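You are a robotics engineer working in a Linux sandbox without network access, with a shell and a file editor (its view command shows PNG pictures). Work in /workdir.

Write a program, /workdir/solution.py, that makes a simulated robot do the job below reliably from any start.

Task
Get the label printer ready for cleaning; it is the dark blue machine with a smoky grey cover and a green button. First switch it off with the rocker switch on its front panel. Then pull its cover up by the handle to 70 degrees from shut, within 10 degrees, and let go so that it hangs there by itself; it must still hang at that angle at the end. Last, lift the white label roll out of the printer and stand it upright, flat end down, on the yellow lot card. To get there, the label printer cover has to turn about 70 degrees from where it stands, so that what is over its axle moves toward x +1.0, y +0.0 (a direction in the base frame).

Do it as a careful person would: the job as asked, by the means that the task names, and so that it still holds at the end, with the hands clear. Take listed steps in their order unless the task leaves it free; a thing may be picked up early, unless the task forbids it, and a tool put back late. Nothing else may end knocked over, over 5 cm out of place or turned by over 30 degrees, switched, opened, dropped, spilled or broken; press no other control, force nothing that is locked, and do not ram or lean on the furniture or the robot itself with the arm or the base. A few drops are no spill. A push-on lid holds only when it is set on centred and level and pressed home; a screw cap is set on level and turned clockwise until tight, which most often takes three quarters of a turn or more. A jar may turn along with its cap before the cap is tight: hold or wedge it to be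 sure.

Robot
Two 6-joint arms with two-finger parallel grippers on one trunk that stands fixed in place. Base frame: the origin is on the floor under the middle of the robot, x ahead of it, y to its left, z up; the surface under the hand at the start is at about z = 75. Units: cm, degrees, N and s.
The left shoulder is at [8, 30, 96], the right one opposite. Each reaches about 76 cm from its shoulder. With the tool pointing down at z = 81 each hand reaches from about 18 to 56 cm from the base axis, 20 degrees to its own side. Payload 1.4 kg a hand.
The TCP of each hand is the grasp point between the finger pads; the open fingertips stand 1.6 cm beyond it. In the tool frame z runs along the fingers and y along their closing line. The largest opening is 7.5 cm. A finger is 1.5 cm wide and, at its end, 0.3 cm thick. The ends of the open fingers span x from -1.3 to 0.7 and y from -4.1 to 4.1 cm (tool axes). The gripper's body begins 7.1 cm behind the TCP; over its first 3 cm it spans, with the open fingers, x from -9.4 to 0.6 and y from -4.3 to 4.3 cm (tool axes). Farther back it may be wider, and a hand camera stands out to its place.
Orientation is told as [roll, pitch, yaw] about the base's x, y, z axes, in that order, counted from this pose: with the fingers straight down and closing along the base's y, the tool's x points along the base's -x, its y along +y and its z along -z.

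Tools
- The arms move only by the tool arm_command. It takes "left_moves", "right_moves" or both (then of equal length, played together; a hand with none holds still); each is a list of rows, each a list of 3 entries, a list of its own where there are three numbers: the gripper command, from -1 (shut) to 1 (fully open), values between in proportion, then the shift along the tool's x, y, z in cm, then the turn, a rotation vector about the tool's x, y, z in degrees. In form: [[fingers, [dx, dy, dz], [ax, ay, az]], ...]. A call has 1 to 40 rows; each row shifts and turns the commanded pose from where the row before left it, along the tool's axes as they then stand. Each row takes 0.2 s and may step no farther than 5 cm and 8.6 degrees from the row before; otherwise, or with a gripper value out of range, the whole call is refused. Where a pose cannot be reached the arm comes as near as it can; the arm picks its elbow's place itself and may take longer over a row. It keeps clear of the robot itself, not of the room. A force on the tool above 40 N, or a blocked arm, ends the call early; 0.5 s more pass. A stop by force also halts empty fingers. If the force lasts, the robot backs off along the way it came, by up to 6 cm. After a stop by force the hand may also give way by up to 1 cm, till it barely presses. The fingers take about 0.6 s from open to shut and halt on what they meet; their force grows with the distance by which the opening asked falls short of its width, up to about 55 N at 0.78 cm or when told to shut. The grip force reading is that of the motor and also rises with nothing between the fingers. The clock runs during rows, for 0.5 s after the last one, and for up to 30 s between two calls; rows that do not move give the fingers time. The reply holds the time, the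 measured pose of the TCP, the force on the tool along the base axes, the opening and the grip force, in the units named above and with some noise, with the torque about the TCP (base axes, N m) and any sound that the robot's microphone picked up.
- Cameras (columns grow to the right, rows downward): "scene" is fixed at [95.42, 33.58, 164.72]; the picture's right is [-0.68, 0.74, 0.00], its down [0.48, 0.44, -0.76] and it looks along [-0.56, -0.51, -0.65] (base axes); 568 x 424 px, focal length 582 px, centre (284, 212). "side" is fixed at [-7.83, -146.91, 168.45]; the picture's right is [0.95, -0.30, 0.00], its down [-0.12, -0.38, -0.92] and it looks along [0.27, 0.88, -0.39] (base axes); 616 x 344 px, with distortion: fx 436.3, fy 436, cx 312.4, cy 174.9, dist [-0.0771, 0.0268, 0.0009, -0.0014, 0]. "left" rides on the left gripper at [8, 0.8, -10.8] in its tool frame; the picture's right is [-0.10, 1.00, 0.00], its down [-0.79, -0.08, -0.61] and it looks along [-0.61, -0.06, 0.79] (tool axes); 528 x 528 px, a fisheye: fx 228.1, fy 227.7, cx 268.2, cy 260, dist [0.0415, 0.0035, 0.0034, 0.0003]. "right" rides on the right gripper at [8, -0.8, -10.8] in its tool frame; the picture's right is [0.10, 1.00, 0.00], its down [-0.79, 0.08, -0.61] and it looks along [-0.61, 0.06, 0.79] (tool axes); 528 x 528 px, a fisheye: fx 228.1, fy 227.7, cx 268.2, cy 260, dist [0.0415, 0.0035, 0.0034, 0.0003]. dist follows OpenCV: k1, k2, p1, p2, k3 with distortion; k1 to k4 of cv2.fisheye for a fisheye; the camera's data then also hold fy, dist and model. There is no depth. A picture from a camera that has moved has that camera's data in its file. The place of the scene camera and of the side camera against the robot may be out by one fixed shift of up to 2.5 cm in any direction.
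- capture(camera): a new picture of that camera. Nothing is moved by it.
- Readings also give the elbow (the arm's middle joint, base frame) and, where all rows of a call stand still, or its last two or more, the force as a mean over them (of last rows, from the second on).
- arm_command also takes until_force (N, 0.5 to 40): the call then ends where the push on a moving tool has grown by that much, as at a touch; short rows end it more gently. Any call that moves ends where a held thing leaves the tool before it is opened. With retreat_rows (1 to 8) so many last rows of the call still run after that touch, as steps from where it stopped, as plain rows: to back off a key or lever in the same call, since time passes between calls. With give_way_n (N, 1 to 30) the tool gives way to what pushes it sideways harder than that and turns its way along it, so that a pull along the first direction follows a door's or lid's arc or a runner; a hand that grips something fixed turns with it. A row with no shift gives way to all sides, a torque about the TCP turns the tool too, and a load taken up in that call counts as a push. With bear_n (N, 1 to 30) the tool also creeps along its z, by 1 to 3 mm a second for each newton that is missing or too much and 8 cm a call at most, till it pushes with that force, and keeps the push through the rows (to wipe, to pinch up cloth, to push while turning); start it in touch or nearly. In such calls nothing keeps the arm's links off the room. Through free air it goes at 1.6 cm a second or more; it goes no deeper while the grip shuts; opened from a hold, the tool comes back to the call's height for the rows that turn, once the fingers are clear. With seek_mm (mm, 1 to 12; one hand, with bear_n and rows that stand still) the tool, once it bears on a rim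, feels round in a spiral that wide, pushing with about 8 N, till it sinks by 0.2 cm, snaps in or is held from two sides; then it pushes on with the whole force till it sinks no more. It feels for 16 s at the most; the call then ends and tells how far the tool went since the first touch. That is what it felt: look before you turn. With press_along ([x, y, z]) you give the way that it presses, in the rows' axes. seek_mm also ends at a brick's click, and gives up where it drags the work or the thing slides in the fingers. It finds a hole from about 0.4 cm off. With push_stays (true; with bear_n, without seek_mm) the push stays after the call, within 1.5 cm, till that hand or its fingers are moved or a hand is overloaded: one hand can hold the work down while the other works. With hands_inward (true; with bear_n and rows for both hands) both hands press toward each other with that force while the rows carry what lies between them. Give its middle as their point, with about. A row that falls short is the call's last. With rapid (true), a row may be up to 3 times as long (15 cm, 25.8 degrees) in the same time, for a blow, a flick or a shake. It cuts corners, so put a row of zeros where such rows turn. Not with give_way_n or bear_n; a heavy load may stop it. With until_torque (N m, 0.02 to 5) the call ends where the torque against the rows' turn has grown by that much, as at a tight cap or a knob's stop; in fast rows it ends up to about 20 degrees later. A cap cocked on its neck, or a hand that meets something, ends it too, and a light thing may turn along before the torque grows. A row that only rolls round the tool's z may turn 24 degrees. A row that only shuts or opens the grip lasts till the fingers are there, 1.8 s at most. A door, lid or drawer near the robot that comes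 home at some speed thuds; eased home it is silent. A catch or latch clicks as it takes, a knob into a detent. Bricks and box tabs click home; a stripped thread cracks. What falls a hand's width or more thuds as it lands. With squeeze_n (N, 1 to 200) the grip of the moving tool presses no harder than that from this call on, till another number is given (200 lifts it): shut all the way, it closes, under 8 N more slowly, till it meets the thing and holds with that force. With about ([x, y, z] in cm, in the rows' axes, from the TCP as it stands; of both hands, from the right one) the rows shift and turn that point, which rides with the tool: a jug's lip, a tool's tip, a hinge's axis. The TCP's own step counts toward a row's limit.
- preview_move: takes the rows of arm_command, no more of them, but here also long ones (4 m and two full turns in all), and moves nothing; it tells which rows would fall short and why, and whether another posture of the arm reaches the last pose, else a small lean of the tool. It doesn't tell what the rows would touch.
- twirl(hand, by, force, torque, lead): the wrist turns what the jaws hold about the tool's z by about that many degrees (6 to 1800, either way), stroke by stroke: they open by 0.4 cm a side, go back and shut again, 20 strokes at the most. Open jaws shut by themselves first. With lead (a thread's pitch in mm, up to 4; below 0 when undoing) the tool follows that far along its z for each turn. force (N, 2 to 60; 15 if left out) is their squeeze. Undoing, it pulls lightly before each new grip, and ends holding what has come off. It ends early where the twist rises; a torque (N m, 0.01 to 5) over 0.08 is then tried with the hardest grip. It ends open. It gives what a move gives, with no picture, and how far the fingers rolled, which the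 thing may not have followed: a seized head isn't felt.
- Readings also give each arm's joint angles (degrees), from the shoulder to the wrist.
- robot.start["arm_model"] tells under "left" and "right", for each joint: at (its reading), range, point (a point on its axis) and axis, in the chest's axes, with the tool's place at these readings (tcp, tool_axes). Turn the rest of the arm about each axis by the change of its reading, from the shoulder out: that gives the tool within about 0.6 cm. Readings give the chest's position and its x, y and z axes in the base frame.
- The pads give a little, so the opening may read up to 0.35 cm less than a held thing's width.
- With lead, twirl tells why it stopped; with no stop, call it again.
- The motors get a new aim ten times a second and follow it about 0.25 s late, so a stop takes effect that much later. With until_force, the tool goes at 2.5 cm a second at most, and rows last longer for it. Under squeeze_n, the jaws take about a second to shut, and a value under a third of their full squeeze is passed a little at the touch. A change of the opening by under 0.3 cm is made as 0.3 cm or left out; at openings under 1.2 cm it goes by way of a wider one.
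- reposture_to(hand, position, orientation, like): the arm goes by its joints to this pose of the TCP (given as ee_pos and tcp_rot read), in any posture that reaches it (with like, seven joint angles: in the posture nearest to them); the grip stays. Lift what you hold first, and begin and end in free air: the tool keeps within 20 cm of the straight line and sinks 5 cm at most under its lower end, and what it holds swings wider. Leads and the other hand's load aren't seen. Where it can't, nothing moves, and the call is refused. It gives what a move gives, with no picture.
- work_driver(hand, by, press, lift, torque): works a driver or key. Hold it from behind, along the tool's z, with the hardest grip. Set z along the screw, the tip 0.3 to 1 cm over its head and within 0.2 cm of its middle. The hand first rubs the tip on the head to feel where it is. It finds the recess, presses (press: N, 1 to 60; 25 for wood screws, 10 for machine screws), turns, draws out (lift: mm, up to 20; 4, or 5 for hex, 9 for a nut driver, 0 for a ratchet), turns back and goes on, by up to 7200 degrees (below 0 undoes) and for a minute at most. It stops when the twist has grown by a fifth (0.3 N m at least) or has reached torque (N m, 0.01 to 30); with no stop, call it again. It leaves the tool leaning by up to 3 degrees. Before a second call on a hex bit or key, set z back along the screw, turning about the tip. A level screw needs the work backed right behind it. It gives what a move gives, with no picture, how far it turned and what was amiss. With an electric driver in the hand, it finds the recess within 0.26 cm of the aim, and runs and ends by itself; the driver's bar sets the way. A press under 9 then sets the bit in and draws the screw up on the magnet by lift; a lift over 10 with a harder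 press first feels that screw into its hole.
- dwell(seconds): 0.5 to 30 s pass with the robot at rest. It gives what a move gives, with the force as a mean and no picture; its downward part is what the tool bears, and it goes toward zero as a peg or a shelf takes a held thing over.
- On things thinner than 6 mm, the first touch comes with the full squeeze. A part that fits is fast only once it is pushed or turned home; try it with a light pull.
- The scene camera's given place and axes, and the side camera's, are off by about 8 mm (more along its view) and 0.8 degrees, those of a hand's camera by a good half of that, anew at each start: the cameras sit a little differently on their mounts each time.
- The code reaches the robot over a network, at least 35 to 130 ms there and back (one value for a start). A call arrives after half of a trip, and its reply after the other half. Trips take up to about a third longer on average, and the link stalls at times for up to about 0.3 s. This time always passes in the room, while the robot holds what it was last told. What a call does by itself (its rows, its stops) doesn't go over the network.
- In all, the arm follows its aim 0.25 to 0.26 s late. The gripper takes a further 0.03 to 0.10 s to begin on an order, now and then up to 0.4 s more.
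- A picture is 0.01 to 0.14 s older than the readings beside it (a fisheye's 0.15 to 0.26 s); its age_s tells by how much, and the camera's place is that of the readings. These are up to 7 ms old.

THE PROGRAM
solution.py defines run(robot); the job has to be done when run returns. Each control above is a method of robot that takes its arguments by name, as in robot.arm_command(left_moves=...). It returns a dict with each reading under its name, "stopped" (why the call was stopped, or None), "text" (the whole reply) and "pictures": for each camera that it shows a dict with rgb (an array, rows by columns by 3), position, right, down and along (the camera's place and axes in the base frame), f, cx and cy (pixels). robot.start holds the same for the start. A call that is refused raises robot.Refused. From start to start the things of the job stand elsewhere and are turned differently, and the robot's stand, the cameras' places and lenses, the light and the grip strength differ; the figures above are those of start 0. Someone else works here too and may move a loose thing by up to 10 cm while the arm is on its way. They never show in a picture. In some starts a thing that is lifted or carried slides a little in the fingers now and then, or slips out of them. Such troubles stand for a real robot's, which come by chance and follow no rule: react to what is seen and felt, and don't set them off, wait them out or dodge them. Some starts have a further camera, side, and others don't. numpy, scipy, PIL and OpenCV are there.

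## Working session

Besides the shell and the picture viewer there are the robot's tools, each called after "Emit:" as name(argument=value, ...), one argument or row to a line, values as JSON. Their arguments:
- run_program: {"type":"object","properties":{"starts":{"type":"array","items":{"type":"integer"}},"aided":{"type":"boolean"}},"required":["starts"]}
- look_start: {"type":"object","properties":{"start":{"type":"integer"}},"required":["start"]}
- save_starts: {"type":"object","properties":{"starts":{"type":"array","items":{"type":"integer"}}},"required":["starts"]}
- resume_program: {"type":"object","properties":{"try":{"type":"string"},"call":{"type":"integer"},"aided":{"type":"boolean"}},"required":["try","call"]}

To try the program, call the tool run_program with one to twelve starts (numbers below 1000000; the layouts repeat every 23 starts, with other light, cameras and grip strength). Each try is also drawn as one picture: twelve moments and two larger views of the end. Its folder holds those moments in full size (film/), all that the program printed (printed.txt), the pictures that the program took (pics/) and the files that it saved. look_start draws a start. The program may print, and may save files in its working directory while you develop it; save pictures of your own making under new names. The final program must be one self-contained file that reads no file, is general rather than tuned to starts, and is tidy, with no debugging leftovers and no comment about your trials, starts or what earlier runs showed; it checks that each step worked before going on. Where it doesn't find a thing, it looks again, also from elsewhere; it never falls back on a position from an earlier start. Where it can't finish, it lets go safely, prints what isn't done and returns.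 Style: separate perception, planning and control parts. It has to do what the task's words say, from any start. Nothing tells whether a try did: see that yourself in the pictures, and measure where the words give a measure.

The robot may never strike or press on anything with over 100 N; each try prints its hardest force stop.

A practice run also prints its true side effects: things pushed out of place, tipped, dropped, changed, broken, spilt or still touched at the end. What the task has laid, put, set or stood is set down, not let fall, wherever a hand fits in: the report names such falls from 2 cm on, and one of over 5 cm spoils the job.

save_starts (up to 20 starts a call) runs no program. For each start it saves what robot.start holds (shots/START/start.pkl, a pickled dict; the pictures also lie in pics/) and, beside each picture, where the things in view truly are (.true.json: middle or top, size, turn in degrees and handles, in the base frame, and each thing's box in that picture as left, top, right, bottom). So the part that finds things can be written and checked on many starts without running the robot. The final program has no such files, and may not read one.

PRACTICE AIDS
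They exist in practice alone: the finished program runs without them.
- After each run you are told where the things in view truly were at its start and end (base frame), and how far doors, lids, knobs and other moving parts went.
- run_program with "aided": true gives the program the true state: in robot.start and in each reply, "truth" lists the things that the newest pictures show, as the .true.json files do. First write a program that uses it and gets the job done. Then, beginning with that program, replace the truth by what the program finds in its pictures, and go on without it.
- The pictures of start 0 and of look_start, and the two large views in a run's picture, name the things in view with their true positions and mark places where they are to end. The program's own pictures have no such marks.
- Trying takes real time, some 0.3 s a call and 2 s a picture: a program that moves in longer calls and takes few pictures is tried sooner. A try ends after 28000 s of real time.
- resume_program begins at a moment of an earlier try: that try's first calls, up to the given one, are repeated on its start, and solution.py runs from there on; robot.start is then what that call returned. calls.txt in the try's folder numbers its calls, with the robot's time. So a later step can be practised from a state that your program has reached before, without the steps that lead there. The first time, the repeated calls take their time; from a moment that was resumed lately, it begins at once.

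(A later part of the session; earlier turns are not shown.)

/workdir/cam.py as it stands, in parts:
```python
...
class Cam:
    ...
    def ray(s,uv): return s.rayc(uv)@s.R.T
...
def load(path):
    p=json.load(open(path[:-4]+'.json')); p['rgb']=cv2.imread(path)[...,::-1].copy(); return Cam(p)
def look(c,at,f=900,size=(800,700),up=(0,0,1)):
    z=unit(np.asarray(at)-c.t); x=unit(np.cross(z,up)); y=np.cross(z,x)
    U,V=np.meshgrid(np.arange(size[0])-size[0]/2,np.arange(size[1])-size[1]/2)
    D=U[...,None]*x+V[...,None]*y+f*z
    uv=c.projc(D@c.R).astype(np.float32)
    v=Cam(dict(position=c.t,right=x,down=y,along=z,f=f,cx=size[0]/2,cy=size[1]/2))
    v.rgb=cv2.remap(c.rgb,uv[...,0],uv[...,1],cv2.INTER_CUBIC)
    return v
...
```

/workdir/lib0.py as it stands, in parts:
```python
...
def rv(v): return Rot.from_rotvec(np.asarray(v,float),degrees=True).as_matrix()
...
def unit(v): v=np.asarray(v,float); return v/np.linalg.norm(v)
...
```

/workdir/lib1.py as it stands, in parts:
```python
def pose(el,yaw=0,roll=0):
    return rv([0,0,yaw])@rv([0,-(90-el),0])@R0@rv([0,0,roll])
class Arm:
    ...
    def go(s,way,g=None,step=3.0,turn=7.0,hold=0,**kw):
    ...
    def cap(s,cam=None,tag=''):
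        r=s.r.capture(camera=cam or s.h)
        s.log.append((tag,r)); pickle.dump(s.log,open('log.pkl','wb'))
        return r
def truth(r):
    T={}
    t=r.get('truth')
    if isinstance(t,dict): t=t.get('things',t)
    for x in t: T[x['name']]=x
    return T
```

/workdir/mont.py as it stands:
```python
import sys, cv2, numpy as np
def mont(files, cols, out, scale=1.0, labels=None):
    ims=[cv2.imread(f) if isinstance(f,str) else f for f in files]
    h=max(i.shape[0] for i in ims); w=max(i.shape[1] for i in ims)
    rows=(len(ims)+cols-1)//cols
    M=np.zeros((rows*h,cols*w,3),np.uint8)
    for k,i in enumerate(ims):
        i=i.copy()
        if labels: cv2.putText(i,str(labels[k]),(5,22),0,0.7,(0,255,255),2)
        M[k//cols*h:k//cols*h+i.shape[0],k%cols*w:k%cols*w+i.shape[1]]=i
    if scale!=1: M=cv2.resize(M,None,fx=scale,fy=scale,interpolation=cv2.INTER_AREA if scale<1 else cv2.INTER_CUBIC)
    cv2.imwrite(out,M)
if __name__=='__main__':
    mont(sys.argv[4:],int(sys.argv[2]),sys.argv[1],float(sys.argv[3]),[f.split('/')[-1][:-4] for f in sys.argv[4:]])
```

View /workdir/v/a.png

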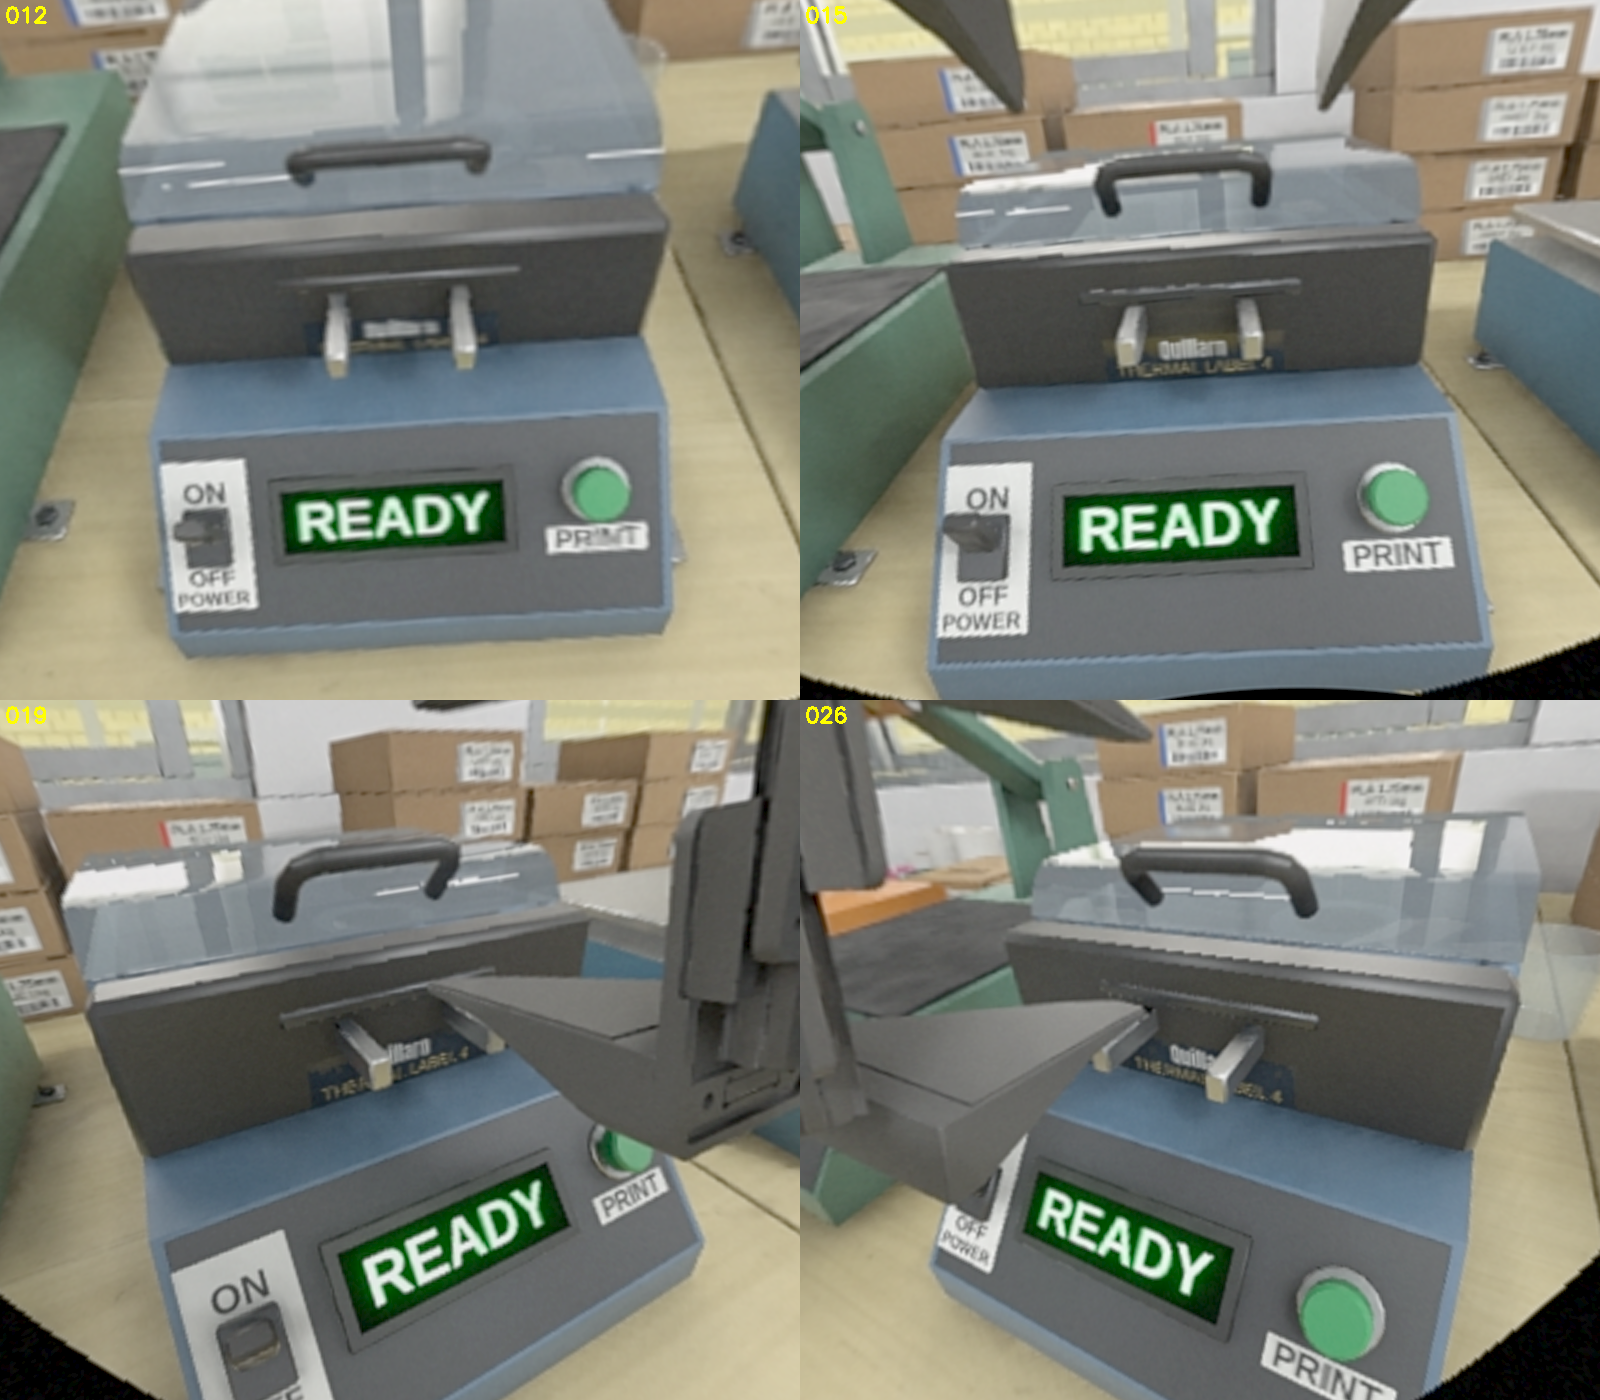

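```bash
cd /workdir; cat > ba.py <<'E'
from cam import *
from scipy.optimize import least_squares
np.set_printoptions(precision=2,suppress=True,linewidth=150)
P='runs/003_start1/pics/'
obs={
('012',750,0,0):dict(lTR=(247,459),lBR=(258,608),lBL=(173,611),lTL=(162,462),dTL=(279,493),dTR=(503,480),dBR=(505,541),dBL=(284,556),pTL=(546,526),pTR=(647,521),pBR=(648,551),pBL=(548,555),btn=(602,492),kTL=(160,441),kTR=(657,411),kBR=(664,605),kBL=(176,630),bBL=(171,364),bBR=(645,336),bTL=(128,252),bTR=(668,222),hL=(303,178),hR=(478,166),pinL=(337,368),pinR=(464,360),footL=(188,658),footR=(664,632),barL=(320,154),barR=(458,147)),
('015',550,800,0):dict(lTR=(1032,463),lBR=(1028,632),lBL=(937,636),lTL=(949,466),dTL=(1063,496),dTR=(1294,484),dBR=(1301,555),dBL=(1063,567),pTL=(1343,541),pTR=(1450,537),pBR=(1454,568),pBL=(1346,572),btn=(1398,497),kTL=(950,442),kTR=(1447,413),kBR=(1484,641),kBL=(936,664),bBL=(980,388),bBR=(1422,366),bTL=(946,266),bTR=(1436,237),hL=(1113,209),hR=(1260,199),pinL=(1127,355),pinR=(1254,348),barL=(1125,168),barR=(1245,161)),
('019',480,0,700):dict(lTR=(283,1231),lTL=(173,1272),dTL=(337,1253),dTR=(547,1163),dBR=(570,1226),dBL=(361,1334),pTL=(594,1197),pTR=(660,1167),pBR=(667,1190),pBL=(601,1224),kTL=(165,1243),kBR=(697,1243),bBL=(158,1158),bTL=(92,1005),bTR=(590,920),hL=(284,913),hR=(434,891),pinL=(380,1077),footR=(692,1270),barL=(328,858),barR=(440,848)),
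('026',480,800,700):dict(lBR=(992,1274),lBL=(937,1243),dTL=(1040,1159),dTR=(1241,1236),dBR=(1218,1321),dBL=(1022,1229),pTL=(1270,1332),pBL=(1260,1366),btn=(1337,1322),kTR=(1453,1245),kBL=(935,1263),bBR=(1468,1150),bTR=(1515,1000),bTL=(1007,940),hL=(1155,898),hR=(1308,910),pinL=(1100,1061),pinR=(1216,1090),footL=(943,1293),barL=(1138,858),barR=(1268,862))}
cams=[];rays=[]
for (n,f,ox,oy),o in obs.items():
    c=load(P+n+'_right.png'); v=look(c,[55,-10,89],f); cams.append(c)
    rays.append({k:v.ray(np.array(p,float)-[ox,oy])@c.R for k,p in o.items()})
names=sorted({k for r in rays for k in r})
O=np.array([48.8,-10,81.4]); N=np.array([-.766,0,.643]); V=np.array([.643,0,.766])
X0=[]
for k in names:
    A=np.zeros((3,3));b=np.zeros(3)
    for c,r in zip(cams,rays):
        if k in r: d=c.R@r[k]; M=np.eye(3)-np.outer(d,d); A+=M;b+=M@c.t
    X0.append(np.linalg.solve(A+1e-3*np.eye(3),b+1e-3*O))
def res(x):
    X=dict(zip(names,x[24:].reshape(-1,3))); r=[]
    for i,(c,ry) in enumerate(zip(cams,rays)):
        t=c.t+x[6*i:6*i+3]; R=rv(x[6*i+3:6*i+6])@c.R
        for k,d in ry.items(): r+=list((unit(X[k]-t)-R@d)*228/0.7)
        r+=list(x[6*i:6*i+3]/0.8)+list(x[6*i+3:6*i+6]/4)
    for k in names:
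        if k[0] in 'lpk' and k[1] in 'TB': r.append((X[k]-O)@N/0.1)
    for a,b in [('kTL','kTR'),('kBL','kBR'),('bBL','bBR'),('hL','hR'),('barL','barR'),('pinL','pinR'),('footL','footR')]: r+=list((X[a]-X[b])[[0,2]]/0.05)+[(X[a][1]+X[b][1]+20)/0.2]
    r+=[(X['btn'][1]+17.8)/0.05,((X['lTL'][1]+X['lTR'][1])/2+1.2)/0.05,(X['footL'][2]-75)/0.5,(X['barL'][0]-56.4)/0.1,(X['barL'][2]-94.9)/0.1]
    return np.array(r)
s=least_squares(res,np.r_[np.zeros(24),np.ravel(X0)],loss='soft_l1')
print(s.cost,len(s.fun)); print(s.x[:24].reshape(4,6))
for k,x in zip(names,s.x[24:].reshape(-1,3)): print(k,x-O,'v,n',np.array([(x-O)@V,(x-O)@N]))
for i,c in enumerate(cams):
    tcp=c.t-c.R@np.array([[0.10,1,0],[-.79,.08,-.61],[-.61,.06,.79]])@np.array([8,-.8,-10.8])
    print('tcp',tcp,'err',s.x[6*i:6*i+3]+(rv(s.x[6*i+3:6*i+6])-np.eye(3))@(tcp-c.t))
E
python3 ba.py
```

```text
60.007766667063244 356
[[-0.96 -0.16  0.04  3.53  2.98 -2.92]
 [-0.85 -0.22 -0.2   3.29  3.45 -1.71]
 [-0.35  0.09 -0.27  2.88  2.66  0.5 ]
 [ 0.27 -1.22 -0.69  3.18  3.35  0.76]]
bBL [ 6.6  10.48  3.84] v,n [ 7.19 -2.59]
bBR [  6.61 -10.73   3.86] v,n [ 7.2  -2.58]
bTL [ 7.28 10.79  9.81] v,n [12.2   0.73]
bTR [  7.   -10.78   9.82] v,n [12.02  0.95]
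barL [ 7.62  2.45 13.49] v,n [15.24  2.84]
barR [ 7.67 -2.6  13.46] v,n [15.25  2.78]
btn [ 0.02 -7.79  1.58] v,n [1.22 1.01]
dBL [-0.74  5.62 -0.38] v,n [-0.77  0.32]
dBR [-0.69 -3.87 -0.46] v,n [-0.79  0.24]
dTL [1.   5.61 1.8 ] v,n [2.02 0.39]
dTR [ 1.16 -3.91  1.56] v,n [1.94 0.11]
footL [-2.91 10.81 -5.48] v,n [-6.07 -1.3 ]
footR [ -2.89 -10.88  -5.47] v,n [-6.05 -1.3 ]
hL [ 9.85  3.56 11.28] v,n [14.98 -0.29]
hR [ 9.84 -3.52 11.28] v,n [14.97 -0.28]
kBL [-2.67 10.65 -3.25] v,n [-4.21 -0.04]
kBR [ -2.69 -10.55  -3.26] v,n [-4.23 -0.03]
kTL [ 2.8  10.56  3.35] v,n [4.37 0.01]
kTR [  2.8  -10.53   3.36] v,n [4.38 0.01]
lBL [-2.07 10.69 -2.44] v,n [-3.2   0.02]
lBR [-2.09  7.   -2.5 ] v,n [-3.25 -0.01]
lTL [ 2.2  10.56  2.61] v,n [ 3.42 -0.01]
lTR [2.16 7.04 2.53] v,n [ 3.33 -0.03]
pBL [-1.02 -5.63 -1.18] v,n [-1.56  0.02]
pBR [-1.03 -9.88 -1.21] v,n [-1.59  0.01]
pTL [-0.26 -5.68 -0.26] v,n [-0.37  0.03]
pTR [-0.29 -9.91 -0.3 ] v,n [-0.42  0.03]
pinL [3.19 2.63 6.83] v,n [7.28 1.95]
pinR [ 3.18 -2.45  6.84] v,n [7.28 1.96]
tcp [ 46.45  -9.78 107.65] err [-1.07 -0.68 -0.62]
tcp [46.49 -9.77 99.75] err [-0.77 -0.68 -0.98]
tcp [50.16 -9.55 96.55] err [-0.35  0.26 -1.17]
tcp [50.31 -9.31 96.66] err [ 0.01 -0.94 -0.83]
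```

```bash
cd /workdir; sed -i "s/        extra=\[l for l in L\['text'\].split('\\\\n') if not l.startswith(('left_','right_','chest','clock'))\]/        extra=[l for l in L['text'].split('\\\\n') if not l.startswith(('left_','right_','chest','clock','right joints'))]/" lib1.py; grep -n extra= lib1.py
sed -i "s/s.log.append((tag,r));/s.log.append((tag,r,s.last));/" lib1.py
cat > e2.py <<'E'
def run(robot):
    T=truth(robot.start); piv=np.array(T['label printer cover']['pivot']); X,Y=piv[0]-29.4,piv[1]
    a=Arm(robot)
    a.go([([36,-30,96],pose(90)),([27,-42,90],pose(105))])
    for w in [7.5,5.5,3.5,1.5,0]:
        a.go([],g=w/3.75-1,hold=3); a.cap(tag='fingers')
    a.go([([36,-30,100],pose(90)),([40,-12,106],pose(65))]); a.cap(tag='survey')
    a.go([([X-8,Y,100],pose(45))]); a.cap()
    a.go([([X-6,Y+6,93],pose(45))]); a.cap()
    a.go([([X-2.5,Y+8.8,88.5],pose(45))]); a.cap()
    a.go([([X-2.5,Y+8.8,88.5],pose(60))]); a.cap()
    a.go([([X-4,Y,102],pose(30)),([X+1,Y,99],pose(20,0,90))],g=0); a.cap()
    a.go([([X+4,Y,97],pose(20,0,90))]); a.cap()
    a.go([([X,Y,108],pose(30,0,90)),([X+10,Y,110],pose(50,0,0))]); a.cap()
E
cat lib0.py lib1.py e2.py > solution.py
```

```text
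31:        extra=[l for l in L['text'].split('\n') if not l.startswith(('left_','right_','chest','clock','right joints'))]
```

Emit:
run_program(
  starts=[0,2,10,4],
  aided=true,
)

```text
start 0: the program ran to its end; ended at 29 s after 27 calls; force stops 0; side effects: none; picture: runs/004_start0/film.png
truly, at the start (base frame, cm): label printer power switch middle [43.2, -6.2, 82.8], turned to 50.0 degrees (shut 0.0, open 50.0); label printer cover middle [62.9, -15.0, 92.8], turned to -0.0 degrees (shut 0.0, open 100.0); lot card middle [24.0, -12.0, 75.0], turned -85.0 degrees; date coder heat switch middle [42.3, 29.0, 81.8], turned to -0.0 degrees (shut 0.0, open 50.0); check weigher power switch middle [44.2, -42.2, 82.8], turned to 50.0 degrees (shut 0.0, open 50.0); pre-inked stamp middle [30.0, -26.0, 78.9], turned -90.0 degrees; packing list middle [27.0, 15.0, 75.0], its own corners [[18.9, 5.0, 75.0], [33.6, 4.0, 75.0], [35.1, 25.0, 75.0], [20.4, 26.0, 75.0]], 100% lying open; sample pouch middle [27.0, 47.0, 75.2]; pouch sealer time dial middle [42.9, 57.0, 82.2], turned to 0.0 degrees (shut 0.0, open 120.0); check weigher pan middle [60.5, -53.0, 86.8], slid to -0.0 (shut -0.3, open 1.1); date coder arm middle [65.0, 19.0, 105.8], turned to -0.0 degrees (shut 0.0, open 34.0); check weigher tare button middle [45.0, -63.0, 82.9], slid to -0.0 (shut 0.0, open 0.5); pouch sealer power switch middle [43.2, 64.5, 82.8], turned to 50.0 degrees (shut 0.0, open 50.0); sample pouch middle [27.0, 63.0, 75.2]; pouch sealer arm middle [62.4, 60.0, 96.4], turned to -0.0 degrees (shut 0.0, open 32.0); weighing cup middle [82.0, -31.5, 79.0], turned -90.0 degrees
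truly, at the end (base frame, cm): label printer power switch middle [43.2, -6.2, 82.8], turned to 50.0 degrees (shut 0.0, open 50.0); label printer cover middle [62.9, -15.0, 92.8], turned to -0.0 degrees (shut 0.0, open 100.0); lot card middle [24.0, -12.0, 75.0], turned -85.0 degrees; date coder heat switch middle [42.3, 29.0, 81.8], turned to -0.0 degrees (shut 0.0, open 50.0); packing list middle [27.0, 15.0, 75.0], its own corners [[18.9, 5.0, 75.0], [33.6, 4.0, 75.0], [35.1, 25.0, 75.0], [20.4, 26.0, 75.0]], 100% lying open; sample pouch middle [27.0, 47.0, 75.2]; pouch sealer time dial middle [42.9, 57.0, 82.2], turned to 0.0 degrees (shut 0.0, open 120.0); date coder arm middle [65.0, 19.0, 105.8], turned to -0.0 degrees (shut 0.0, open 34.0); pouch sealer power switch middle [43.2, 64.5, 82.8], turned to 50.0 degrees (shut 0.0, open 50.0); sample pouch middle [27.0, 63.0, 75.2]; pouch sealer arm middle [62.4, 60.0, 96.4], turned to -0.0 degrees (shut 0.0, open 32.0); check weigher power switch middle [44.2, -42.2, 82.8], turned to 50.0 degrees (shut 0.0, open 50.0); pre-inked stamp middle [30.0, -26.0, 78.9], turned -90.0 degrees
truly, parts that move: label printer power switch turns from 0 (shut) to 50 (open) degrees: 50 at the start, 50 to 50 on the way, 50 at the end; label printer cover turns from 0 (shut) to 100 (open) degrees: -0 at the start, -0 to -0 on the way, -0 at the end; date coder heat switch turns from 0 (shut) to 50 (open) degrees: -0 at the start, -0 to -0 on the way, -0 at the end; check weigher power switch turns from 0 (shut) to 50 (open) degrees: 50 at the start, 50 to 50 on the way, 50 at the end; pouch sealer time dial turns from 0 (shut) to 120 (open) degrees: 0 at the start, 0 to 0 on the way, 0 at the end; check weigher pan slides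 from -3 (shut) to 11 (open) mm: -0 at the start, -0 to -0 on the way, -0 at the end; date coder arm turns from 0 (shut) to 34 (open) degrees: -0 at the start, -0 to -0 on the way, -0 at the end; check weigher tare button slides from 0 (shut) to 5 (open) mm: -0 at the start, -0 to -0 on the way, -0 at the end
ics []
t 3.6 cmd [ 27. -42.  90.] meas [ 27.11 -41.87  90.19] dp [0.11 0.13 0.19] dR [-0.  -0.5 -0.3] F [0.5, 0.1, 0.7] w 7.49 0.1 q [-22.0, 17.5, 0.0, 106.7, 69.3, 95.3, -21.1] stop None pics []
t 5.0 cmd [ 27. -42.  90.] meas [ 27.1  -41.89  90.16] dp [0.1  0.11 0.16] dR [ 0.1 -0.4 -0. ] F [-0.3, 1.0, 2.0] w 5.5 0.1 q [-22.0, 17.6, 0.0, 106.7, 69.3, 95.3, -21.3] stop None pics []
t 6.5 cmd [ 27. -42.  90.] meas [ 27.13 -41.91  90.12] dp [0.13 0.09 0.12] dR [-0.  -0.6 -0.1] F [0.8, 0.1, 1.2] w 3.49 0.1 q [-21.9, 17.5, 0.0, 106.8, 69.1, 95.4, -21.2] stop None pics []
t 8.0 cmd [ 27. -42.  90.] meas [ 27.12 -41.91  90.12] dp [0.12 0.09 0.12] dR [-0.  -0.5 -0.1] F [0.7, 0.6, 1.1] w 1.5 0.0 q [-21.9, 17.6, 0.0, 106.8, 69.1, 95.3, -21.3] stop None pics []
t 9.5 cmd [ 27. -42.  90.] meas [ 27.1  -41.9   90.12] dp [0.1  0.1  0.12] dR [-0.  -0.5 -0.1] F [-1.0, 0.7, 0.8] w 0.0 42.0 q [-21.9, 17.6, 0.0, 106.8, 69.2, 95.3, -21.3] stop None pics []
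t 13.0 cmd [ 40. -12. 106.] meas [ 39.78 -12.24 105.91] dp [-0.22 -0.24 -0.09] dR [0.2 0.4 0.6] F [-3.9, -3.2, -4.8] w 0.0 42.3 q [29.8, 15.3, 0.0, 69.4, 73.4, 101.7, 27.1] stop None pics []
t 14.2 cmd [ 35.8 -15.  100. ] meas [ 35.98 -14.95  99.97] dp [ 0.18  0.05 -0.03] dR [ 0.3  0.5 -0. ] F [2.8, 1.0, 1.3] w 0.0 42.6 q [34.9, -12.4, 0.0, 118.7, 34.7, 113.5, 26.7] stop None pics []
t 15.7 cmd [37.8 -9.  93. ] meas [37.83 -9.07 93.21] dp [ 0.03 -0.07  0.21] dR [0.1 0.2 0.3] F [-0.9, -3.7, 0.1] w 0.0 42.7 q [42.0, 2.2, 0.0, 120.9, 20.3, 117.9, 32.3] stop None pics []
t 17.0 cmd [41.3 -6.2 88.5] meas [40.93 -6.36 88.48] dp [-0.37 -0.16 -0.02] dR [-0.1  0.4  0.1] F [-6.0, -3.7, 0.4] w 0.0 42.0 q [41.9, 15.2, 0.0, 117.2, 11.3, 118.0, 32.4] stop None pics []
t 18.3 cmd [41.3 -6.2 88.5] meas [41.1  -6.34 88.72] dp [-0.2  -0.14  0.22] dR [-0.3 -0.8  0.2] F [-4.9, -1.8, 0.3] w 0.0 41.7 q [38.0, 21.5, 0.0, 102.2, 31.1, 108.5, 33.5] stop None pics []
t 22.8 cmd [ 44.8 -15.   99. ] meas [ 44.74 -14.94  99.32] dp [-0.06  0.06  0.32] dR [-0.3 -0.1  0.5] F [-1.8, -1.2, 1.7] w 3.81 0.0 q [24.5, -9.1, 0.0, 147.5, -26.7, 112.6, 98.4] stop None pics []
t 23.9 cmd [ 47.8 -15.   97. ] meas [ 47.42 -15.05  96.84] dp [-0.38 -0.05 -0.16] dR [-0.2  0.6 -0.2] F [-4.8, -0.8, 1.3] w 3.81 0.0 q [22.4, 0.8, 0.0, 145.1, -33.8, 111.1, 98.1] stop None pics []
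t 28.6 cmd [ 53.8 -15.  110. ] meas [ 53.84 -15.16 110.06] dp [ 0.04 -0.16  0.06] dR [ 0.5 -0.1 -0.1] F [-4.6, -4.4, -3.4] w 3.81 0.1 q [20.0, 36.1, 0.0, 33.7, 71.8, 102.4, 15.9] stop None pics []

start 2: the program ran to its end; ended at 29 s after 27 calls; force stops 0; side effects: none; picture: runs/004_start2/film.png
truly, at the start (base frame, cm): label printer power switch middle [48.2, -11.2, 82.8], turned to 50.0 degrees (shut 0.0, open 50.0); label printer cover middle [67.9, -20.0, 92.8], turned to -0.0 degrees (shut 0.0, open 100.0); lot card middle [29.0, -17.0, 75.0], turned -85.0 degrees; label printer print button middle [49.0, -27.8, 82.9], slid to -0.0 (shut 0.0, open 0.5); date coder heat switch middle [47.3, 24.0, 81.8], turned to -0.0 degrees (shut 0.0, open 50.0); pre-inked stamp middle [35.0, -31.0, 78.9], turned -90.0 degrees; sample pouch middle [32.0, 42.0, 75.2]; check weigher power switch middle [49.2, -47.2, 82.8], turned to 50.0 degrees (shut 0.0, open 50.0); pouch sealer time dial middle [47.9, 52.0, 82.2], turned to 0.0 degrees (shut 0.0, open 120.0); packing list middle [32.0, 10.0, 75.0], its own corners [[23.9, 0.0, 75.0], [38.6, -1.0, 75.0], [40.1, 20.0, 75.0], [25.4, 21.0, 75.0]], 100% lying open; pouch sealer power switch middle [48.2, 59.5, 82.8], turned to 50.0 degrees (shut 0.0, open 50.0); sample pouch middle [32.0, 58.0, 75.2]; date coder arm middle [70.0, 14.0, 105.8], turned to -0.0 degrees (shut 0.0, open 34.0); pouch sealer arm middle [67.4, 55.0, 96.4], turned to -0.0 degrees (shut 0.0, open 32.0); check weigher pan middle [65.5, -58.0, 86.8], slid to -0.0 (shut -0.3, open 1.1); check weigher tare button middle [50.0, -68.0, 82.9], slid to -0.0 (shut 0.0, open 0.5)
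truly, at the end (base frame, cm): label printer power switch middle [48.2, -11.2, 82.8], turned to 50.0 degrees (shut 0.0, open 50.0); label printer cover middle [67.9, -20.0, 92.8], turned to -0.0 degrees (shut 0.0, open 100.0); lot card middle [29.0, -17.0, 75.0], turned -85.0 degrees; date coder heat switch middle [47.3, 24.0, 81.8], turned to -0.0 degrees (shut 0.0, open 50.0); sample pouch middle [32.0, 42.0, 75.2]; pouch sealer time dial middle [47.9, 52.0, 82.2], turned to 0.0 degrees (shut 0.0, open 120.0); packing list middle [32.0, 10.0, 75.0], its own corners [[23.9, 0.0, 75.0], [38.6, -1.0, 75.0], [40.1, 20.0, 75.0], [25.4, 21.0, 75.0]], 100% lying open; label printer print button middle [49.0, -27.8, 82.9], slid to -0.0 (shut 0.0, open 0.5); pouch sealer power switch middle [48.2, 59.5, 82.8], turned to 50.0 degrees (shut 0.0, open 50.0); sample pouch middle [32.0, 58.0, 75.2]; date coder arm middle [70.0, 14.0, 105.8], turned to -0.0 degrees (shut 0.0, open 34.0); pouch sealer arm middle [67.4, 55.0, 96.4], turned to -0.0 degrees (shut 0.0, open 32.0); check weigher power switch middle [49.2, -47.2, 82.8], turned to 50.0 degrees (shut 0.0, open 50.0); pre-inked stamp middle [35.0, -31.0, 78.9], turned -90.0 degrees
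truly, parts that move: label printer power switch turns from 0 (shut) to 50 (open) degrees: 50 at the start, 50 to 50 on the way, 50 at the end; label printer cover turns from 0 (shut) to 100 (open) degrees: -0 at the start, -0 to -0 on the way, -0 at the end; label printer print button slides from 0 (shut) to 5 (open) mm: -0 at the start, -0 to -0 on the way, -0 at the end; date coder heat switch turns from 0 (shut) to 50 (open) degrees: -0 at the start, -0 to -0 on the way, -0 at the end; check weigher power switch turns from 0 (shut) to 50 (open) degrees: 50 at the start, 50 to 50 on the way, 50 at the end; pouch sealer time dial turns from 0 (shut) to 120 (open) degrees: 0 at the start, 0 to 0 on the way, 0 at the end; pouch sealer power switch turns from 0 (shut) to 50 (open) degrees: 50 at the start, 50 to 50 on the way, 50 at the end; date coder arm turns from 0 (shut) to 34 (open) degrees: -0 at the start, -0 to -0 on the way, -0 at the end
8] stop None pics []
t 5.1 cmd [ 27. -42.  90.] meas [ 27.17 -41.77  90.26] dp [0.17 0.23 0.26] dR [ 0.2 -0.4 -0.3] F [-0.5, 0.7, 1.7] w 5.49 0.0 q [-21.8, 17.7, 0.0, 106.3, 69.7, 95.2, -20.9] stop None pics []
t 6.5 cmd [ 27. -42.  90.] meas [ 27.15 -41.84  90.24] dp [0.15 0.16 0.24] dR [-0.  -0.3 -0.2] F [0.7, 0.3, 1.3] w 3.5 0.1 q [-21.8, 17.7, 0.0, 106.4, 69.6, 95.4, -21.0] stop None pics []
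t 8.0 cmd [ 27. -42.  90.] meas [ 27.14 -41.85  90.24] dp [0.14 0.15 0.24] dR [-0.  -0.3 -0.2] F [-1.1, 0.9, 1.1] w 1.49 0.1 q [-21.8, 17.7, 0.0, 106.4, 69.6, 95.4, -21.0] stop None pics []
t 9.5 cmd [ 27. -42.  90.] meas [ 27.15 -41.83  90.24] dp [0.15 0.17 0.24] dR [-0.  -0.3 -0.2] F [-0.5, 1.2, 0.4] w 0.0 44.6 q [-21.8, 17.7, 0.0, 106.4, 69.6, 95.4, -21.0] stop None pics []
t 13.0 cmd [ 40. -12. 106.] meas [ 39.77 -12.16 106.04] dp [-0.23 -0.16  0.04] dR [0.1 0.7 0.3] F [-7.0, -5.4, -5.9] w 0.0 44.7 q [29.9, 15.9, 0.0, 68.2, 74.5, 101.7, 27.4] stop None pics []
t 14.5 cmd [ 40.8 -20.  100. ] meas [ 40.65 -20.01  99.94] dp [-0.15 -0.01 -0.06] dR [0.2 0.3 0. ] F [3.7, 2.8, 2.5] w 0.0 43.9 q [20.9, -9.3, 0.0, 117.1, 29.5, 104.4, 15.3] stop None pics []
t 15.9 cmd [ 42.8 -14.   93. ] meas [ 42.91 -14.09  93.4 ] dp [ 0.11 -0.09  0.4 ] dR [ 0.3 -0.1  0.3] F [-0.7, -2.5, 1.9] w 0.0 44.0 q [29.2, 3.8, 0.0, 119.8, 15.1, 109.8, 21.5] stop None pics []
t 17.2 cmd [ 46.3 -11.2  88.5] meas [ 46.13 -11.45  88.53] dp [-0.17 -0.25  0.03] dR [-0.1  0.6  0.2] F [-4.9, -3.8, 0.6] w 0.0 44.5 q [30.3, 17.1, 0.0, 115.4, 7.3, 110.6, 22.4] stop None pics []
t 18.5 cmd [ 46.3 -11.2  88.5] meas [ 46.34 -11.23  88.68] dp [ 0.04 -0.03  0.18] dR [-0.1 -0.5  0.1] F [-5.2, -2.9, -1.2] w 0.0 44.2 q [27.8, 24.7, 0.0, 98.0, 29.7, 103.7, 24.3] stop None pics []
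t 23.1 cmd [ 49.8 -20.   99. ] meas [ 49.8  -19.89  99.39] dp [-0.    0.11  0.39] dR [-0.2 -0.3  0.3] F [-1.0, 0.1, 2.9] w 3.81 0.0 q [11.3, -1.3, 0.0, 141.2, -29.8, 100.3, 93.6] stop None pics []
t 24.2 cmd [ 52.8 -20.   97. ] meas [ 52.37 -20.07  96.72] dp [-0.43 -0.07 -0.28] dR [-0.1  0.6 -0. ] F [-5.1, 0.3, 0.3] w 3.81 0.0 q [10.3, 8.1, 0.0, 137.9, -35.0, 99.7, 93.5] stop None pics []
t 28.5 cmd [ 58.8 -20.  110. ] meas [ 57.8  -20.26 110.44] dp [-1.   -0.26  0.44] dR [ 5.9 -2.2 -4.6] F [0.6, 0.2, 0.5] w 3.81 0.2 q [11.3, 45.4, 0.0, 17.1, 75.5, 96.2, 15.7] stop None pics []
    ["right hand out of reach, approached as far as the arm can: row 18 (row 18: the arm can't take that pose from this posture; short by 0.7 cm and 6.0 degrees)"]

start 10: the program ran to its end; ended at 27 s after 27 calls; force stops 0; side effects: none; picture: runs/004_start10/film.png
truly, at the start (base frame, cm): label printer power switch middle [48.2, 3.8, 82.8], turned to 50.0 degrees (shut 0.0, open 50.0); label printer cover middle [67.9, -5.0, 92.8], turned to -0.0 degrees (shut 0.0, open 100.0); lot card middle [29.0, -2.0, 75.0], turned -85.0 degrees; check weigher power switch middle [49.2, -32.2, 82.8], turned to 50.0 degrees (shut 0.0, open 50.0); date coder heat switch middle [47.3, 39.0, 81.8], turned to -0.0 degrees (shut 0.0, open 50.0); packing list middle [32.0, 25.0, 75.0], its own corners [[23.9, 15.0, 75.0], [38.6, 14.0, 75.0], [40.1, 35.0, 75.0], [25.4, 36.0, 75.0]], 100% lying open; pre-inked stamp middle [35.0, -16.0, 78.9], turned -90.0 degrees; label printer print button middle [49.0, -12.8, 82.9], slid to -0.0 (shut 0.0, open 0.5); check weigher tare button middle [50.0, -53.0, 82.9], slid to -0.0 (shut 0.0, open 0.5); check weigher pan middle [65.5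, -43.0, 86.8], slid to -0.0 (shut -0.3, open 1.1); sample pouch middle [32.0, 57.0, 75.2]; date coder arm middle [70.0, 29.0, 105.8], turned to -0.0 degrees (shut 0.0, open 34.0); pouch sealer time dial middle [47.9, 67.0, 82.2], turned to 0.0 degrees (shut 0.0, open 120.0); code scanner power switch middle [49.2, -67.0, 82.8], turned to 50.0 degrees (shut 0.0, open 50.0)
truly, at the end (base frame, cm): label printer power switch middle [48.2, 3.8, 82.8], turned to 50.0 degrees (shut 0.0, open 50.0); label printer cover middle [67.9, -5.0, 92.8], turned to -0.0 degrees (shut 0.0, open 100.0); lot card middle [29.0, -2.0, 75.0], turned -85.0 degrees; date coder heat switch middle [47.3, 39.0, 81.8], turned to -0.0 degrees (shut 0.0, open 50.0); packing list middle [32.0, 25.0, 75.0], its own corners [[23.9, 15.0, 75.0], [38.6, 14.0, 75.0], [40.1, 35.0, 75.0], [25.4, 36.0, 75.0]], 100% lying open; label printer print button middle [49.0, -12.8, 82.9], slid to -0.0 (shut 0.0, open 0.5); sample pouch middle [32.0, 57.0, 75.2]; date coder arm middle [70.0, 29.0, 105.8], turned to -0.0 degrees (shut 0.0, open 34.0); check weigher power switch middle [49.2, -32.2, 82.8], turned to 50.0 degrees (shut 0.0, open 50.0); pre-inked stamp middle [35.0, -16.0, 78.9], turned -90.0 degrees; pouch sealer time dial middle [47.9, 67.0, 82.2], turned to 0.0 degrees (shut 0.0, open 120.0); check weigher pan middle [65.5, -43.0, 86.8], slid to -0.0 (shut -0.3, open 1.1)
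truly, parts that move: label printer power switch turns from 0 (shut) to 50 (open) degrees: 50 at the start, 50 to 50 on the way, 50 at the end; label printer cover turns from 0 (shut) to 100 (open) degrees: -0 at the start, -0 to -0 on the way, -0 at the end; check weigher power switch turns from 0 (shut) to 50 (open) degrees: 50 at the start, 50 to 50 on the way, 50 at the end; date coder heat switch turns from 0 (shut) to 50 (open) degrees: -0 at the start, -0 to -0 on the way, -0 at the end; label printer print button slides from 0 (shut) to 5 (open) mm: -0 at the start, -0 to -0 on the way, -0 at the end; check weigher tare button slides from 0 (shut) to 5 (open) mm: -0 at the start, -0 to -0 on the way, -0 at the end; check weigher pan slides from -3 (shut) to 11 (open) mm: -0 at the start, -0 to -0 on the way, -0 at the end; date coder arm turns from 0 (shut) to 34 (open) degrees: -0 at the start, -0 to -0 on the way, -0 at the end
6, 69.3, 95.3, -21.3] stop None pics []
t 5.0 cmd [ 27. -42.  90.] meas [ 27.17 -41.89  90.18] dp [0.17 0.11 0.18] dR [ 0.1 -0.6 -0. ] F [0.2, -0.4, 0.8] w 5.49 0.1 q [-22.0, 17.5, 0.0, 106.6, 69.3, 95.3, -21.3] stop None pics []
t 6.5 cmd [ 27. -42.  90.] meas [ 27.17 -41.9   90.18] dp [0.17 0.1  0.18] dR [ 0.1 -0.6 -0. ] F [0.9, -0.5, 1.2] w 3.51 0.0 q [-22.0, 17.5, 0.0, 106.6, 69.3, 95.3, -21.3] stop None pics []
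t 7.9 cmd [ 27. -42.  90.] meas [ 27.16 -41.9   90.17] dp [0.16 0.1  0.17] dR [ 0.1 -0.6 -0. ] F [-0.5, 0.7, 1.1] w 1.5 0.1 q [-22.0, 17.5, 0.0, 106.6, 69.3, 95.3, -21.3] stop None pics []
t 9.3 cmd [ 27. -42.  90.] meas [ 27.15 -41.9   90.17] dp [0.15 0.1  0.17] dR [ 0.1 -0.6 -0. ] F [0.4, 1.0, 1.6] w 0.0 39.2 q [-22.0, 17.5, 0.0, 106.6, 69.3, 95.3, -21.3] stop None pics []
t 12.7 cmd [ 40. -12. 106.] meas [ 39.83 -12.22 106.02] dp [-0.17 -0.22  0.02] dR [0.1 0.3 0. ] F [1.9, 0.4, 0.9] w 0.0 39.5 q [29.9, 15.6, 0.0, 68.8, 73.9, 101.9, 27.5] stop None pics []
t 14.1 cmd [ 40.8  -5.  100. ] meas [40.92 -5.08 99.7 ] dp [ 0.12 -0.08 -0.3 ] dR [-0.4  0.7  0.2] F [4.5, 4.0, 2.2] w 0.0 39.4 q [43.3, 10.7, 0.0, 95.8, 38.1, 118.7, 33.6] stop None pics []
t 15.5 cmd [42.8  1.  93. ] meas [42.67  0.56 93.12] dp [-0.13 -0.44  0.12] dR [-0.2  0.5  0.4] F [-4.4, -7.9, -0.9] w 0.0 39.0 q [47.4, 24.4, 0.0, 92.7, 29.2, 120.9, 37.3] stop None pics []
t 16.8 cmd [46.3  3.8 88.5] meas [45.9   3.61 88.61] dp [-0.4  -0.19  0.11] dR [-0.1  0.2  0.2] F [-5.5, -4.9, -0.6] w 0.0 39.6 q [47.0, 36.5, 0.0, 84.6, 24.7, 120.9, 37.0] stop None pics []
t 18.0 cmd [46.3  3.8 88.5] meas [46.21  3.77 88.84] dp [-0.09 -0.03  0.34] dR [ 0.  -0.5  0.4] F [-7.9, -7.2, -2.1] w 0.0 39.6 q [43.5, 46.0, 0.0, 62.7, 48.1, 110.3, 38.9] stop None pics []
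t 22.4 cmd [49.8 -5.  99. ] meas [49.69 -4.88 99.46] dp [-0.11  0.12  0.46] dR [ 0.1 -0.2  0.7] F [-0.8, -0.1, 1.4] w 3.81 0.1 q [36.1, 10.8, 0.0, 126.3, -23.3, 123.1, 103.7] stop None pics []
t 23.4 cmd [52.8 -5.  97. ] meas [52.34 -5.21 96.88] dp [-0.46 -0.21 -0.12] dR [-0.1  0.4 -0. ] F [-4.5, -2.7, 0.4] w 3.81 0.1 q [33.6, 18.1, 0.0, 123.3, -27.3, 121.3, 103.0] stop None pics []
t 27.0 cmd [ 58.8  -5.  110. ] meas [ 55.77  -5.02 108.78] dp [-3.03 -0.02 -1.22] dR [ 18.9  -3.8 -16.6] F [-0.4, -0.8, -1.3] w 3.81 0.0 q [28.5, 49.4, 0.0, 15.8, 72.9, 106.8, 45.8] stop None pics []
    ["right hand out of reach, approached as far as the arm can: row 15 (row 15: the arm can't take that pose from this posture; short by 0.8 cm and 6.0 degrees)"]

start 4: the program ran to its end; ended at 29 s after 27 calls; force stops 0; side effects: none; picture: runs/004_start4/film.png
truly, at the start (base frame, cm): label printer power switch middle [43.2, -11.2, 82.8], turned to 50.0 degrees (shut 0.0, open 50.0); label printer cover middle [62.9, -20.0, 92.8], turned to -0.0 degrees (shut 0.0, open 100.0); lot card middle [24.0, -17.0, 75.0], turned -85.0 degrees; label printer print button middle [44.0, -27.8, 82.9], slid to -0.0 (shut 0.0, open 0.5); date coder heat switch middle [42.3, 24.0, 81.8], turned to -0.0 degrees (shut 0.0, open 50.0); pre-inked stamp middle [30.0, -31.0, 78.9], turned -90.0 degrees; check weigher power switch middle [44.2, -47.2, 82.8], turned to 50.0 degrees (shut 0.0, open 50.0); sample pouch middle [27.0, 42.0, 75.2]; pouch sealer time dial middle [42.9, 52.0, 82.2], turned to 0.0 degrees (shut 0.0, open 120.0); packing list middle [27.0, 10.0, 75.0], its own corners [[18.9, 0.0, 75.0], [33.6, -1.0, 75.0], [35.1, 20.0, 75.0], [20.4, 21.0, 75.0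]], 100% lying open; pouch sealer power switch middle [43.2, 59.5, 82.8], turned to 50.0 degrees (shut 0.0, open 50.0); sample pouch middle [27.0, 58.0, 75.2]; pouch sealer arm middle [62.4, 55.0, 96.4], turned to -0.0 degrees (shut 0.0, open 32.0); date coder arm middle [65.0, 14.0, 105.8], turned to -0.0 degrees (shut 0.0, open 34.0); check weigher pan middle [60.5, -58.0, 86.8], slid to -0.0 (shut -0.3, open 1.1); check weigher tare button middle [45.0, -68.0, 82.9], slid to -0.0 (shut 0.0, open 0.5)
truly, at the end (base frame, cm): label printer power switch middle [43.2, -11.2, 82.8], turned to 50.0 degrees (shut 0.0, open 50.0); label printer cover middle [62.9, -20.0, 92.8], turned to -0.0 degrees (shut 0.0, open 100.0); lot card middle [24.0, -17.0, 75.0], turned -85.0 degrees; date coder heat switch middle [42.3, 24.0, 81.8], turned to -0.0 degrees (shut 0.0, open 50.0); sample pouch middle [27.0, 42.0, 75.2]; pouch sealer time dial middle [42.9, 52.0, 82.2], turned to 0.0 degrees (shut 0.0, open 120.0); packing list middle [27.0, 10.0, 75.0], its own corners [[18.9, 0.0, 75.0], [33.6, -1.0, 75.0], [35.1, 20.0, 75.0], [20.4, 21.0, 75.0]], 100% lying open; pouch sealer power switch middle [43.2, 59.5, 82.8], turned to 50.0 degrees (shut 0.0, open 50.0); sample pouch middle [27.0, 58.0, 75.2]; pouch sealer arm middle [62.4, 55.0, 96.4], turned to -0.0 degrees (shut 0.0, open 32.0); date coder arm middle [65.0, 14.0, 105.8], turned to -0.0 degrees (shut 0.0, open 34.0); check weigher power switch middle [44.2, -47.2, 82.8], turned to 50.0 degrees (shut 0.0, open 50.0); pre-inked stamp middle [30.0, -31.0, 78.9], turned -90.0 degrees
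truly, parts that move: label printer power switch turns from 0 (shut) to 50 (open) degrees: 50 at the start, 50 to 50 on the way, 50 at the end; label printer cover turns from 0 (shut) to 100 (open) degrees: -0 at the start, -0 to -0 on the way, -0 at the end; label printer print button slides from 0 (shut) to 5 (open) mm: -0 at the start, -0 to -0 on the way, -0 at the end; date coder heat switch turns from 0 (shut) to 50 (open) degrees: -0 at the start, -0 to -0 on the way, -0 at the end; check weigher power switch turns from 0 (shut) to 50 (open) degrees: 50 at the start, 50 to 50 on the way, 50 at the end; pouch sealer time dial turns from 0 (shut) to 120 (open) degrees: 0 at the start, 0 to 0 on the way, 0 at the end; pouch sealer power switch turns from 0 (shut) to 50 (open) degrees: 50 at the start, 50 to 50 on the way, 50 at the end; pouch sealer arm turns from 0 (shut) to 32 (open) degrees: -0 at the start, -0 to -0 on the way, -0 at the end
 cmd [ 27. -42.  90.] meas [ 27.16 -41.85  90.31] dp [0.16 0.15 0.31] dR [-0.2 -0.7 -0.1] F [-0.2, 0.4, 0.9] w 7.5 0.0 q [-21.9, 17.2, 0.0, 106.6, 69.4, 95.4, -21.0] stop None pics []
t 5.1 cmd [ 27. -42.  90.] meas [ 27.13 -41.87  90.26] dp [0.13 0.13 0.26] dR [-0.1 -0.6 -0.3] F [-0.3, 1.7, 1.6] w 5.5 0.0 q [-21.9, 17.4, 0.0, 106.6, 69.4, 95.3, -21.0] stop None pics []
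t 6.6 cmd [ 27. -42.  90.] meas [ 27.13 -41.88  90.21] dp [0.13 0.12 0.21] dR [-0.  -0.5 -0.1] F [-1.4, 0.4, 1.2] w 3.5 0.0 q [-21.9, 17.5, 0.0, 106.6, 69.4, 95.3, -21.2] stop None pics []
t 8.1 cmd [ 27. -42.  90.] meas [ 27.15 -41.88  90.2 ] dp [0.15 0.12 0.2 ] dR [-0.1 -0.5 -0.1] F [-0.4, 1.2, 1.5] w 1.5 0.1 q [-21.8, 17.5, 0.0, 106.6, 69.3, 95.4, -21.1] stop None pics []
t 9.6 cmd [ 27. -42.  90.] meas [ 27.11 -41.91  90.19] dp [0.11 0.09 0.19] dR [-0.  -0.4 -0.1] F [-2.5, 1.0, 0.9] w 0.0 44.1 q [-21.9, 17.6, 0.0, 106.6, 69.4, 95.4, -21.2] stop None pics []
t 13.1 cmd [ 40. -12. 106.] meas [ 39.65 -12.14 105.94] dp [-0.35 -0.14 -0.06] dR [0.3 0.4 0.2] F [-3.1, -2.2, -1.5] w 0.0 44.1 q [30.0, 15.3, 0.0, 69.3, 73.7, 101.7, 27.7] stop None pics []
t 14.8 cmd [ 35.8 -20.  100. ] meas [ 35.88 -19.9  100.06] dp [0.08 0.1  0.06] dR [0.3 0.4 0.2] F [4.2, 1.7, 3.1] w 0.0 44.3 q [25.1, -19.0, 0.0, 123.8, 33.3, 107.1, 18.5] stop None pics []
t 16.3 cmd [ 37.8 -14.   93. ] meas [ 37.91 -14.23  93.4 ] dp [ 0.11 -0.23  0.4 ] dR [ 0.4 -0.1 -0. ] F [-1.2, -0.7, 2.7] w 0.0 44.7 q [34.0, -5.5, 0.0, 128.5, 17.1, 113.2, 25.7] stop None pics []
t 17.6 cmd [ 41.3 -11.2  88.5] meas [ 41.03 -11.64  88.35] dp [-0.27 -0.44 -0.15] dR [-0.1  0.5  0. ] F [-4.6, -3.6, 0.2] w 0.0 44.3 q [34.8, 8.7, 0.0, 126.2, 6.2, 113.6, 26.3] stop None pics []
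t 18.9 cmd [ 41.3 -11.2  88.5] meas [ 41.2  -11.42  88.61] dp [-0.1  -0.22  0.11] dR [-0.3 -0.5  0. ] F [-6.6, -4.6, -1.3] w 0.0 44.3 q [31.4, 15.7, 0.0, 110.4, 27.2, 105.5, 27.6] stop None pics []
t 23.4 cmd [ 44.8 -20.   99. ] meas [ 44.76 -19.88  99.31] dp [-0.04  0.12  0.31] dR [-0.2 -0.1  0.8] F [-0.3, 0.5, 2.6] w 3.8 0.0 q [13.4, -13.1, 0.0, 151.0, -27.6, 101.8, 94.1] stop None pics []
t 24.5 cmd [ 47.8 -20.   97. ] meas [ 47.4  -20.14  96.7 ] dp [-0.4  -0.14 -0.3 ] dR [-0.1  0.6 -0. ] F [-4.5, 0.2, 0.7] w 3.8 0.0 q [12.0, -2.2, 0.0, 148.8, -35.7, 101.2, 94.2] stop None pics []
t 28.8 cmd [ 53.8 -20.  110. ] meas [ 53.66 -20.05 110.08] dp [-0.14 -0.05  0.08] dR [ 0.6 -0.2 -0.1] F [-9.8, -3.3, -8.0] w 3.8 0.0 q [13.7, 28.6, 0.0, 46.4, 65.5, 98.4, 11.0] stop None pics []
```

```bash
cd /workdir; ls runs/004_start0/pics | grep right.png | tr '\n' ' '; python3 -c "
from mont import *
import glob
f=sorted(glob.glob('runs/004_start0/pics/*right.png'))[1:]
f=[f[i] for i in [0,2,4,5,6,8,10,11,12]]
mont(f,3,'v/a.png',1,[x[-13:-10] for x in f])
"
```

```text
000_right.png 003_right.png 006_right.png 008_right.png 010_right.png 012_right.png 015_right.png 017_right.png 019_right.png 021_right.png 024_right.png 026_right.png 029_right.png 031_right.png 
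```

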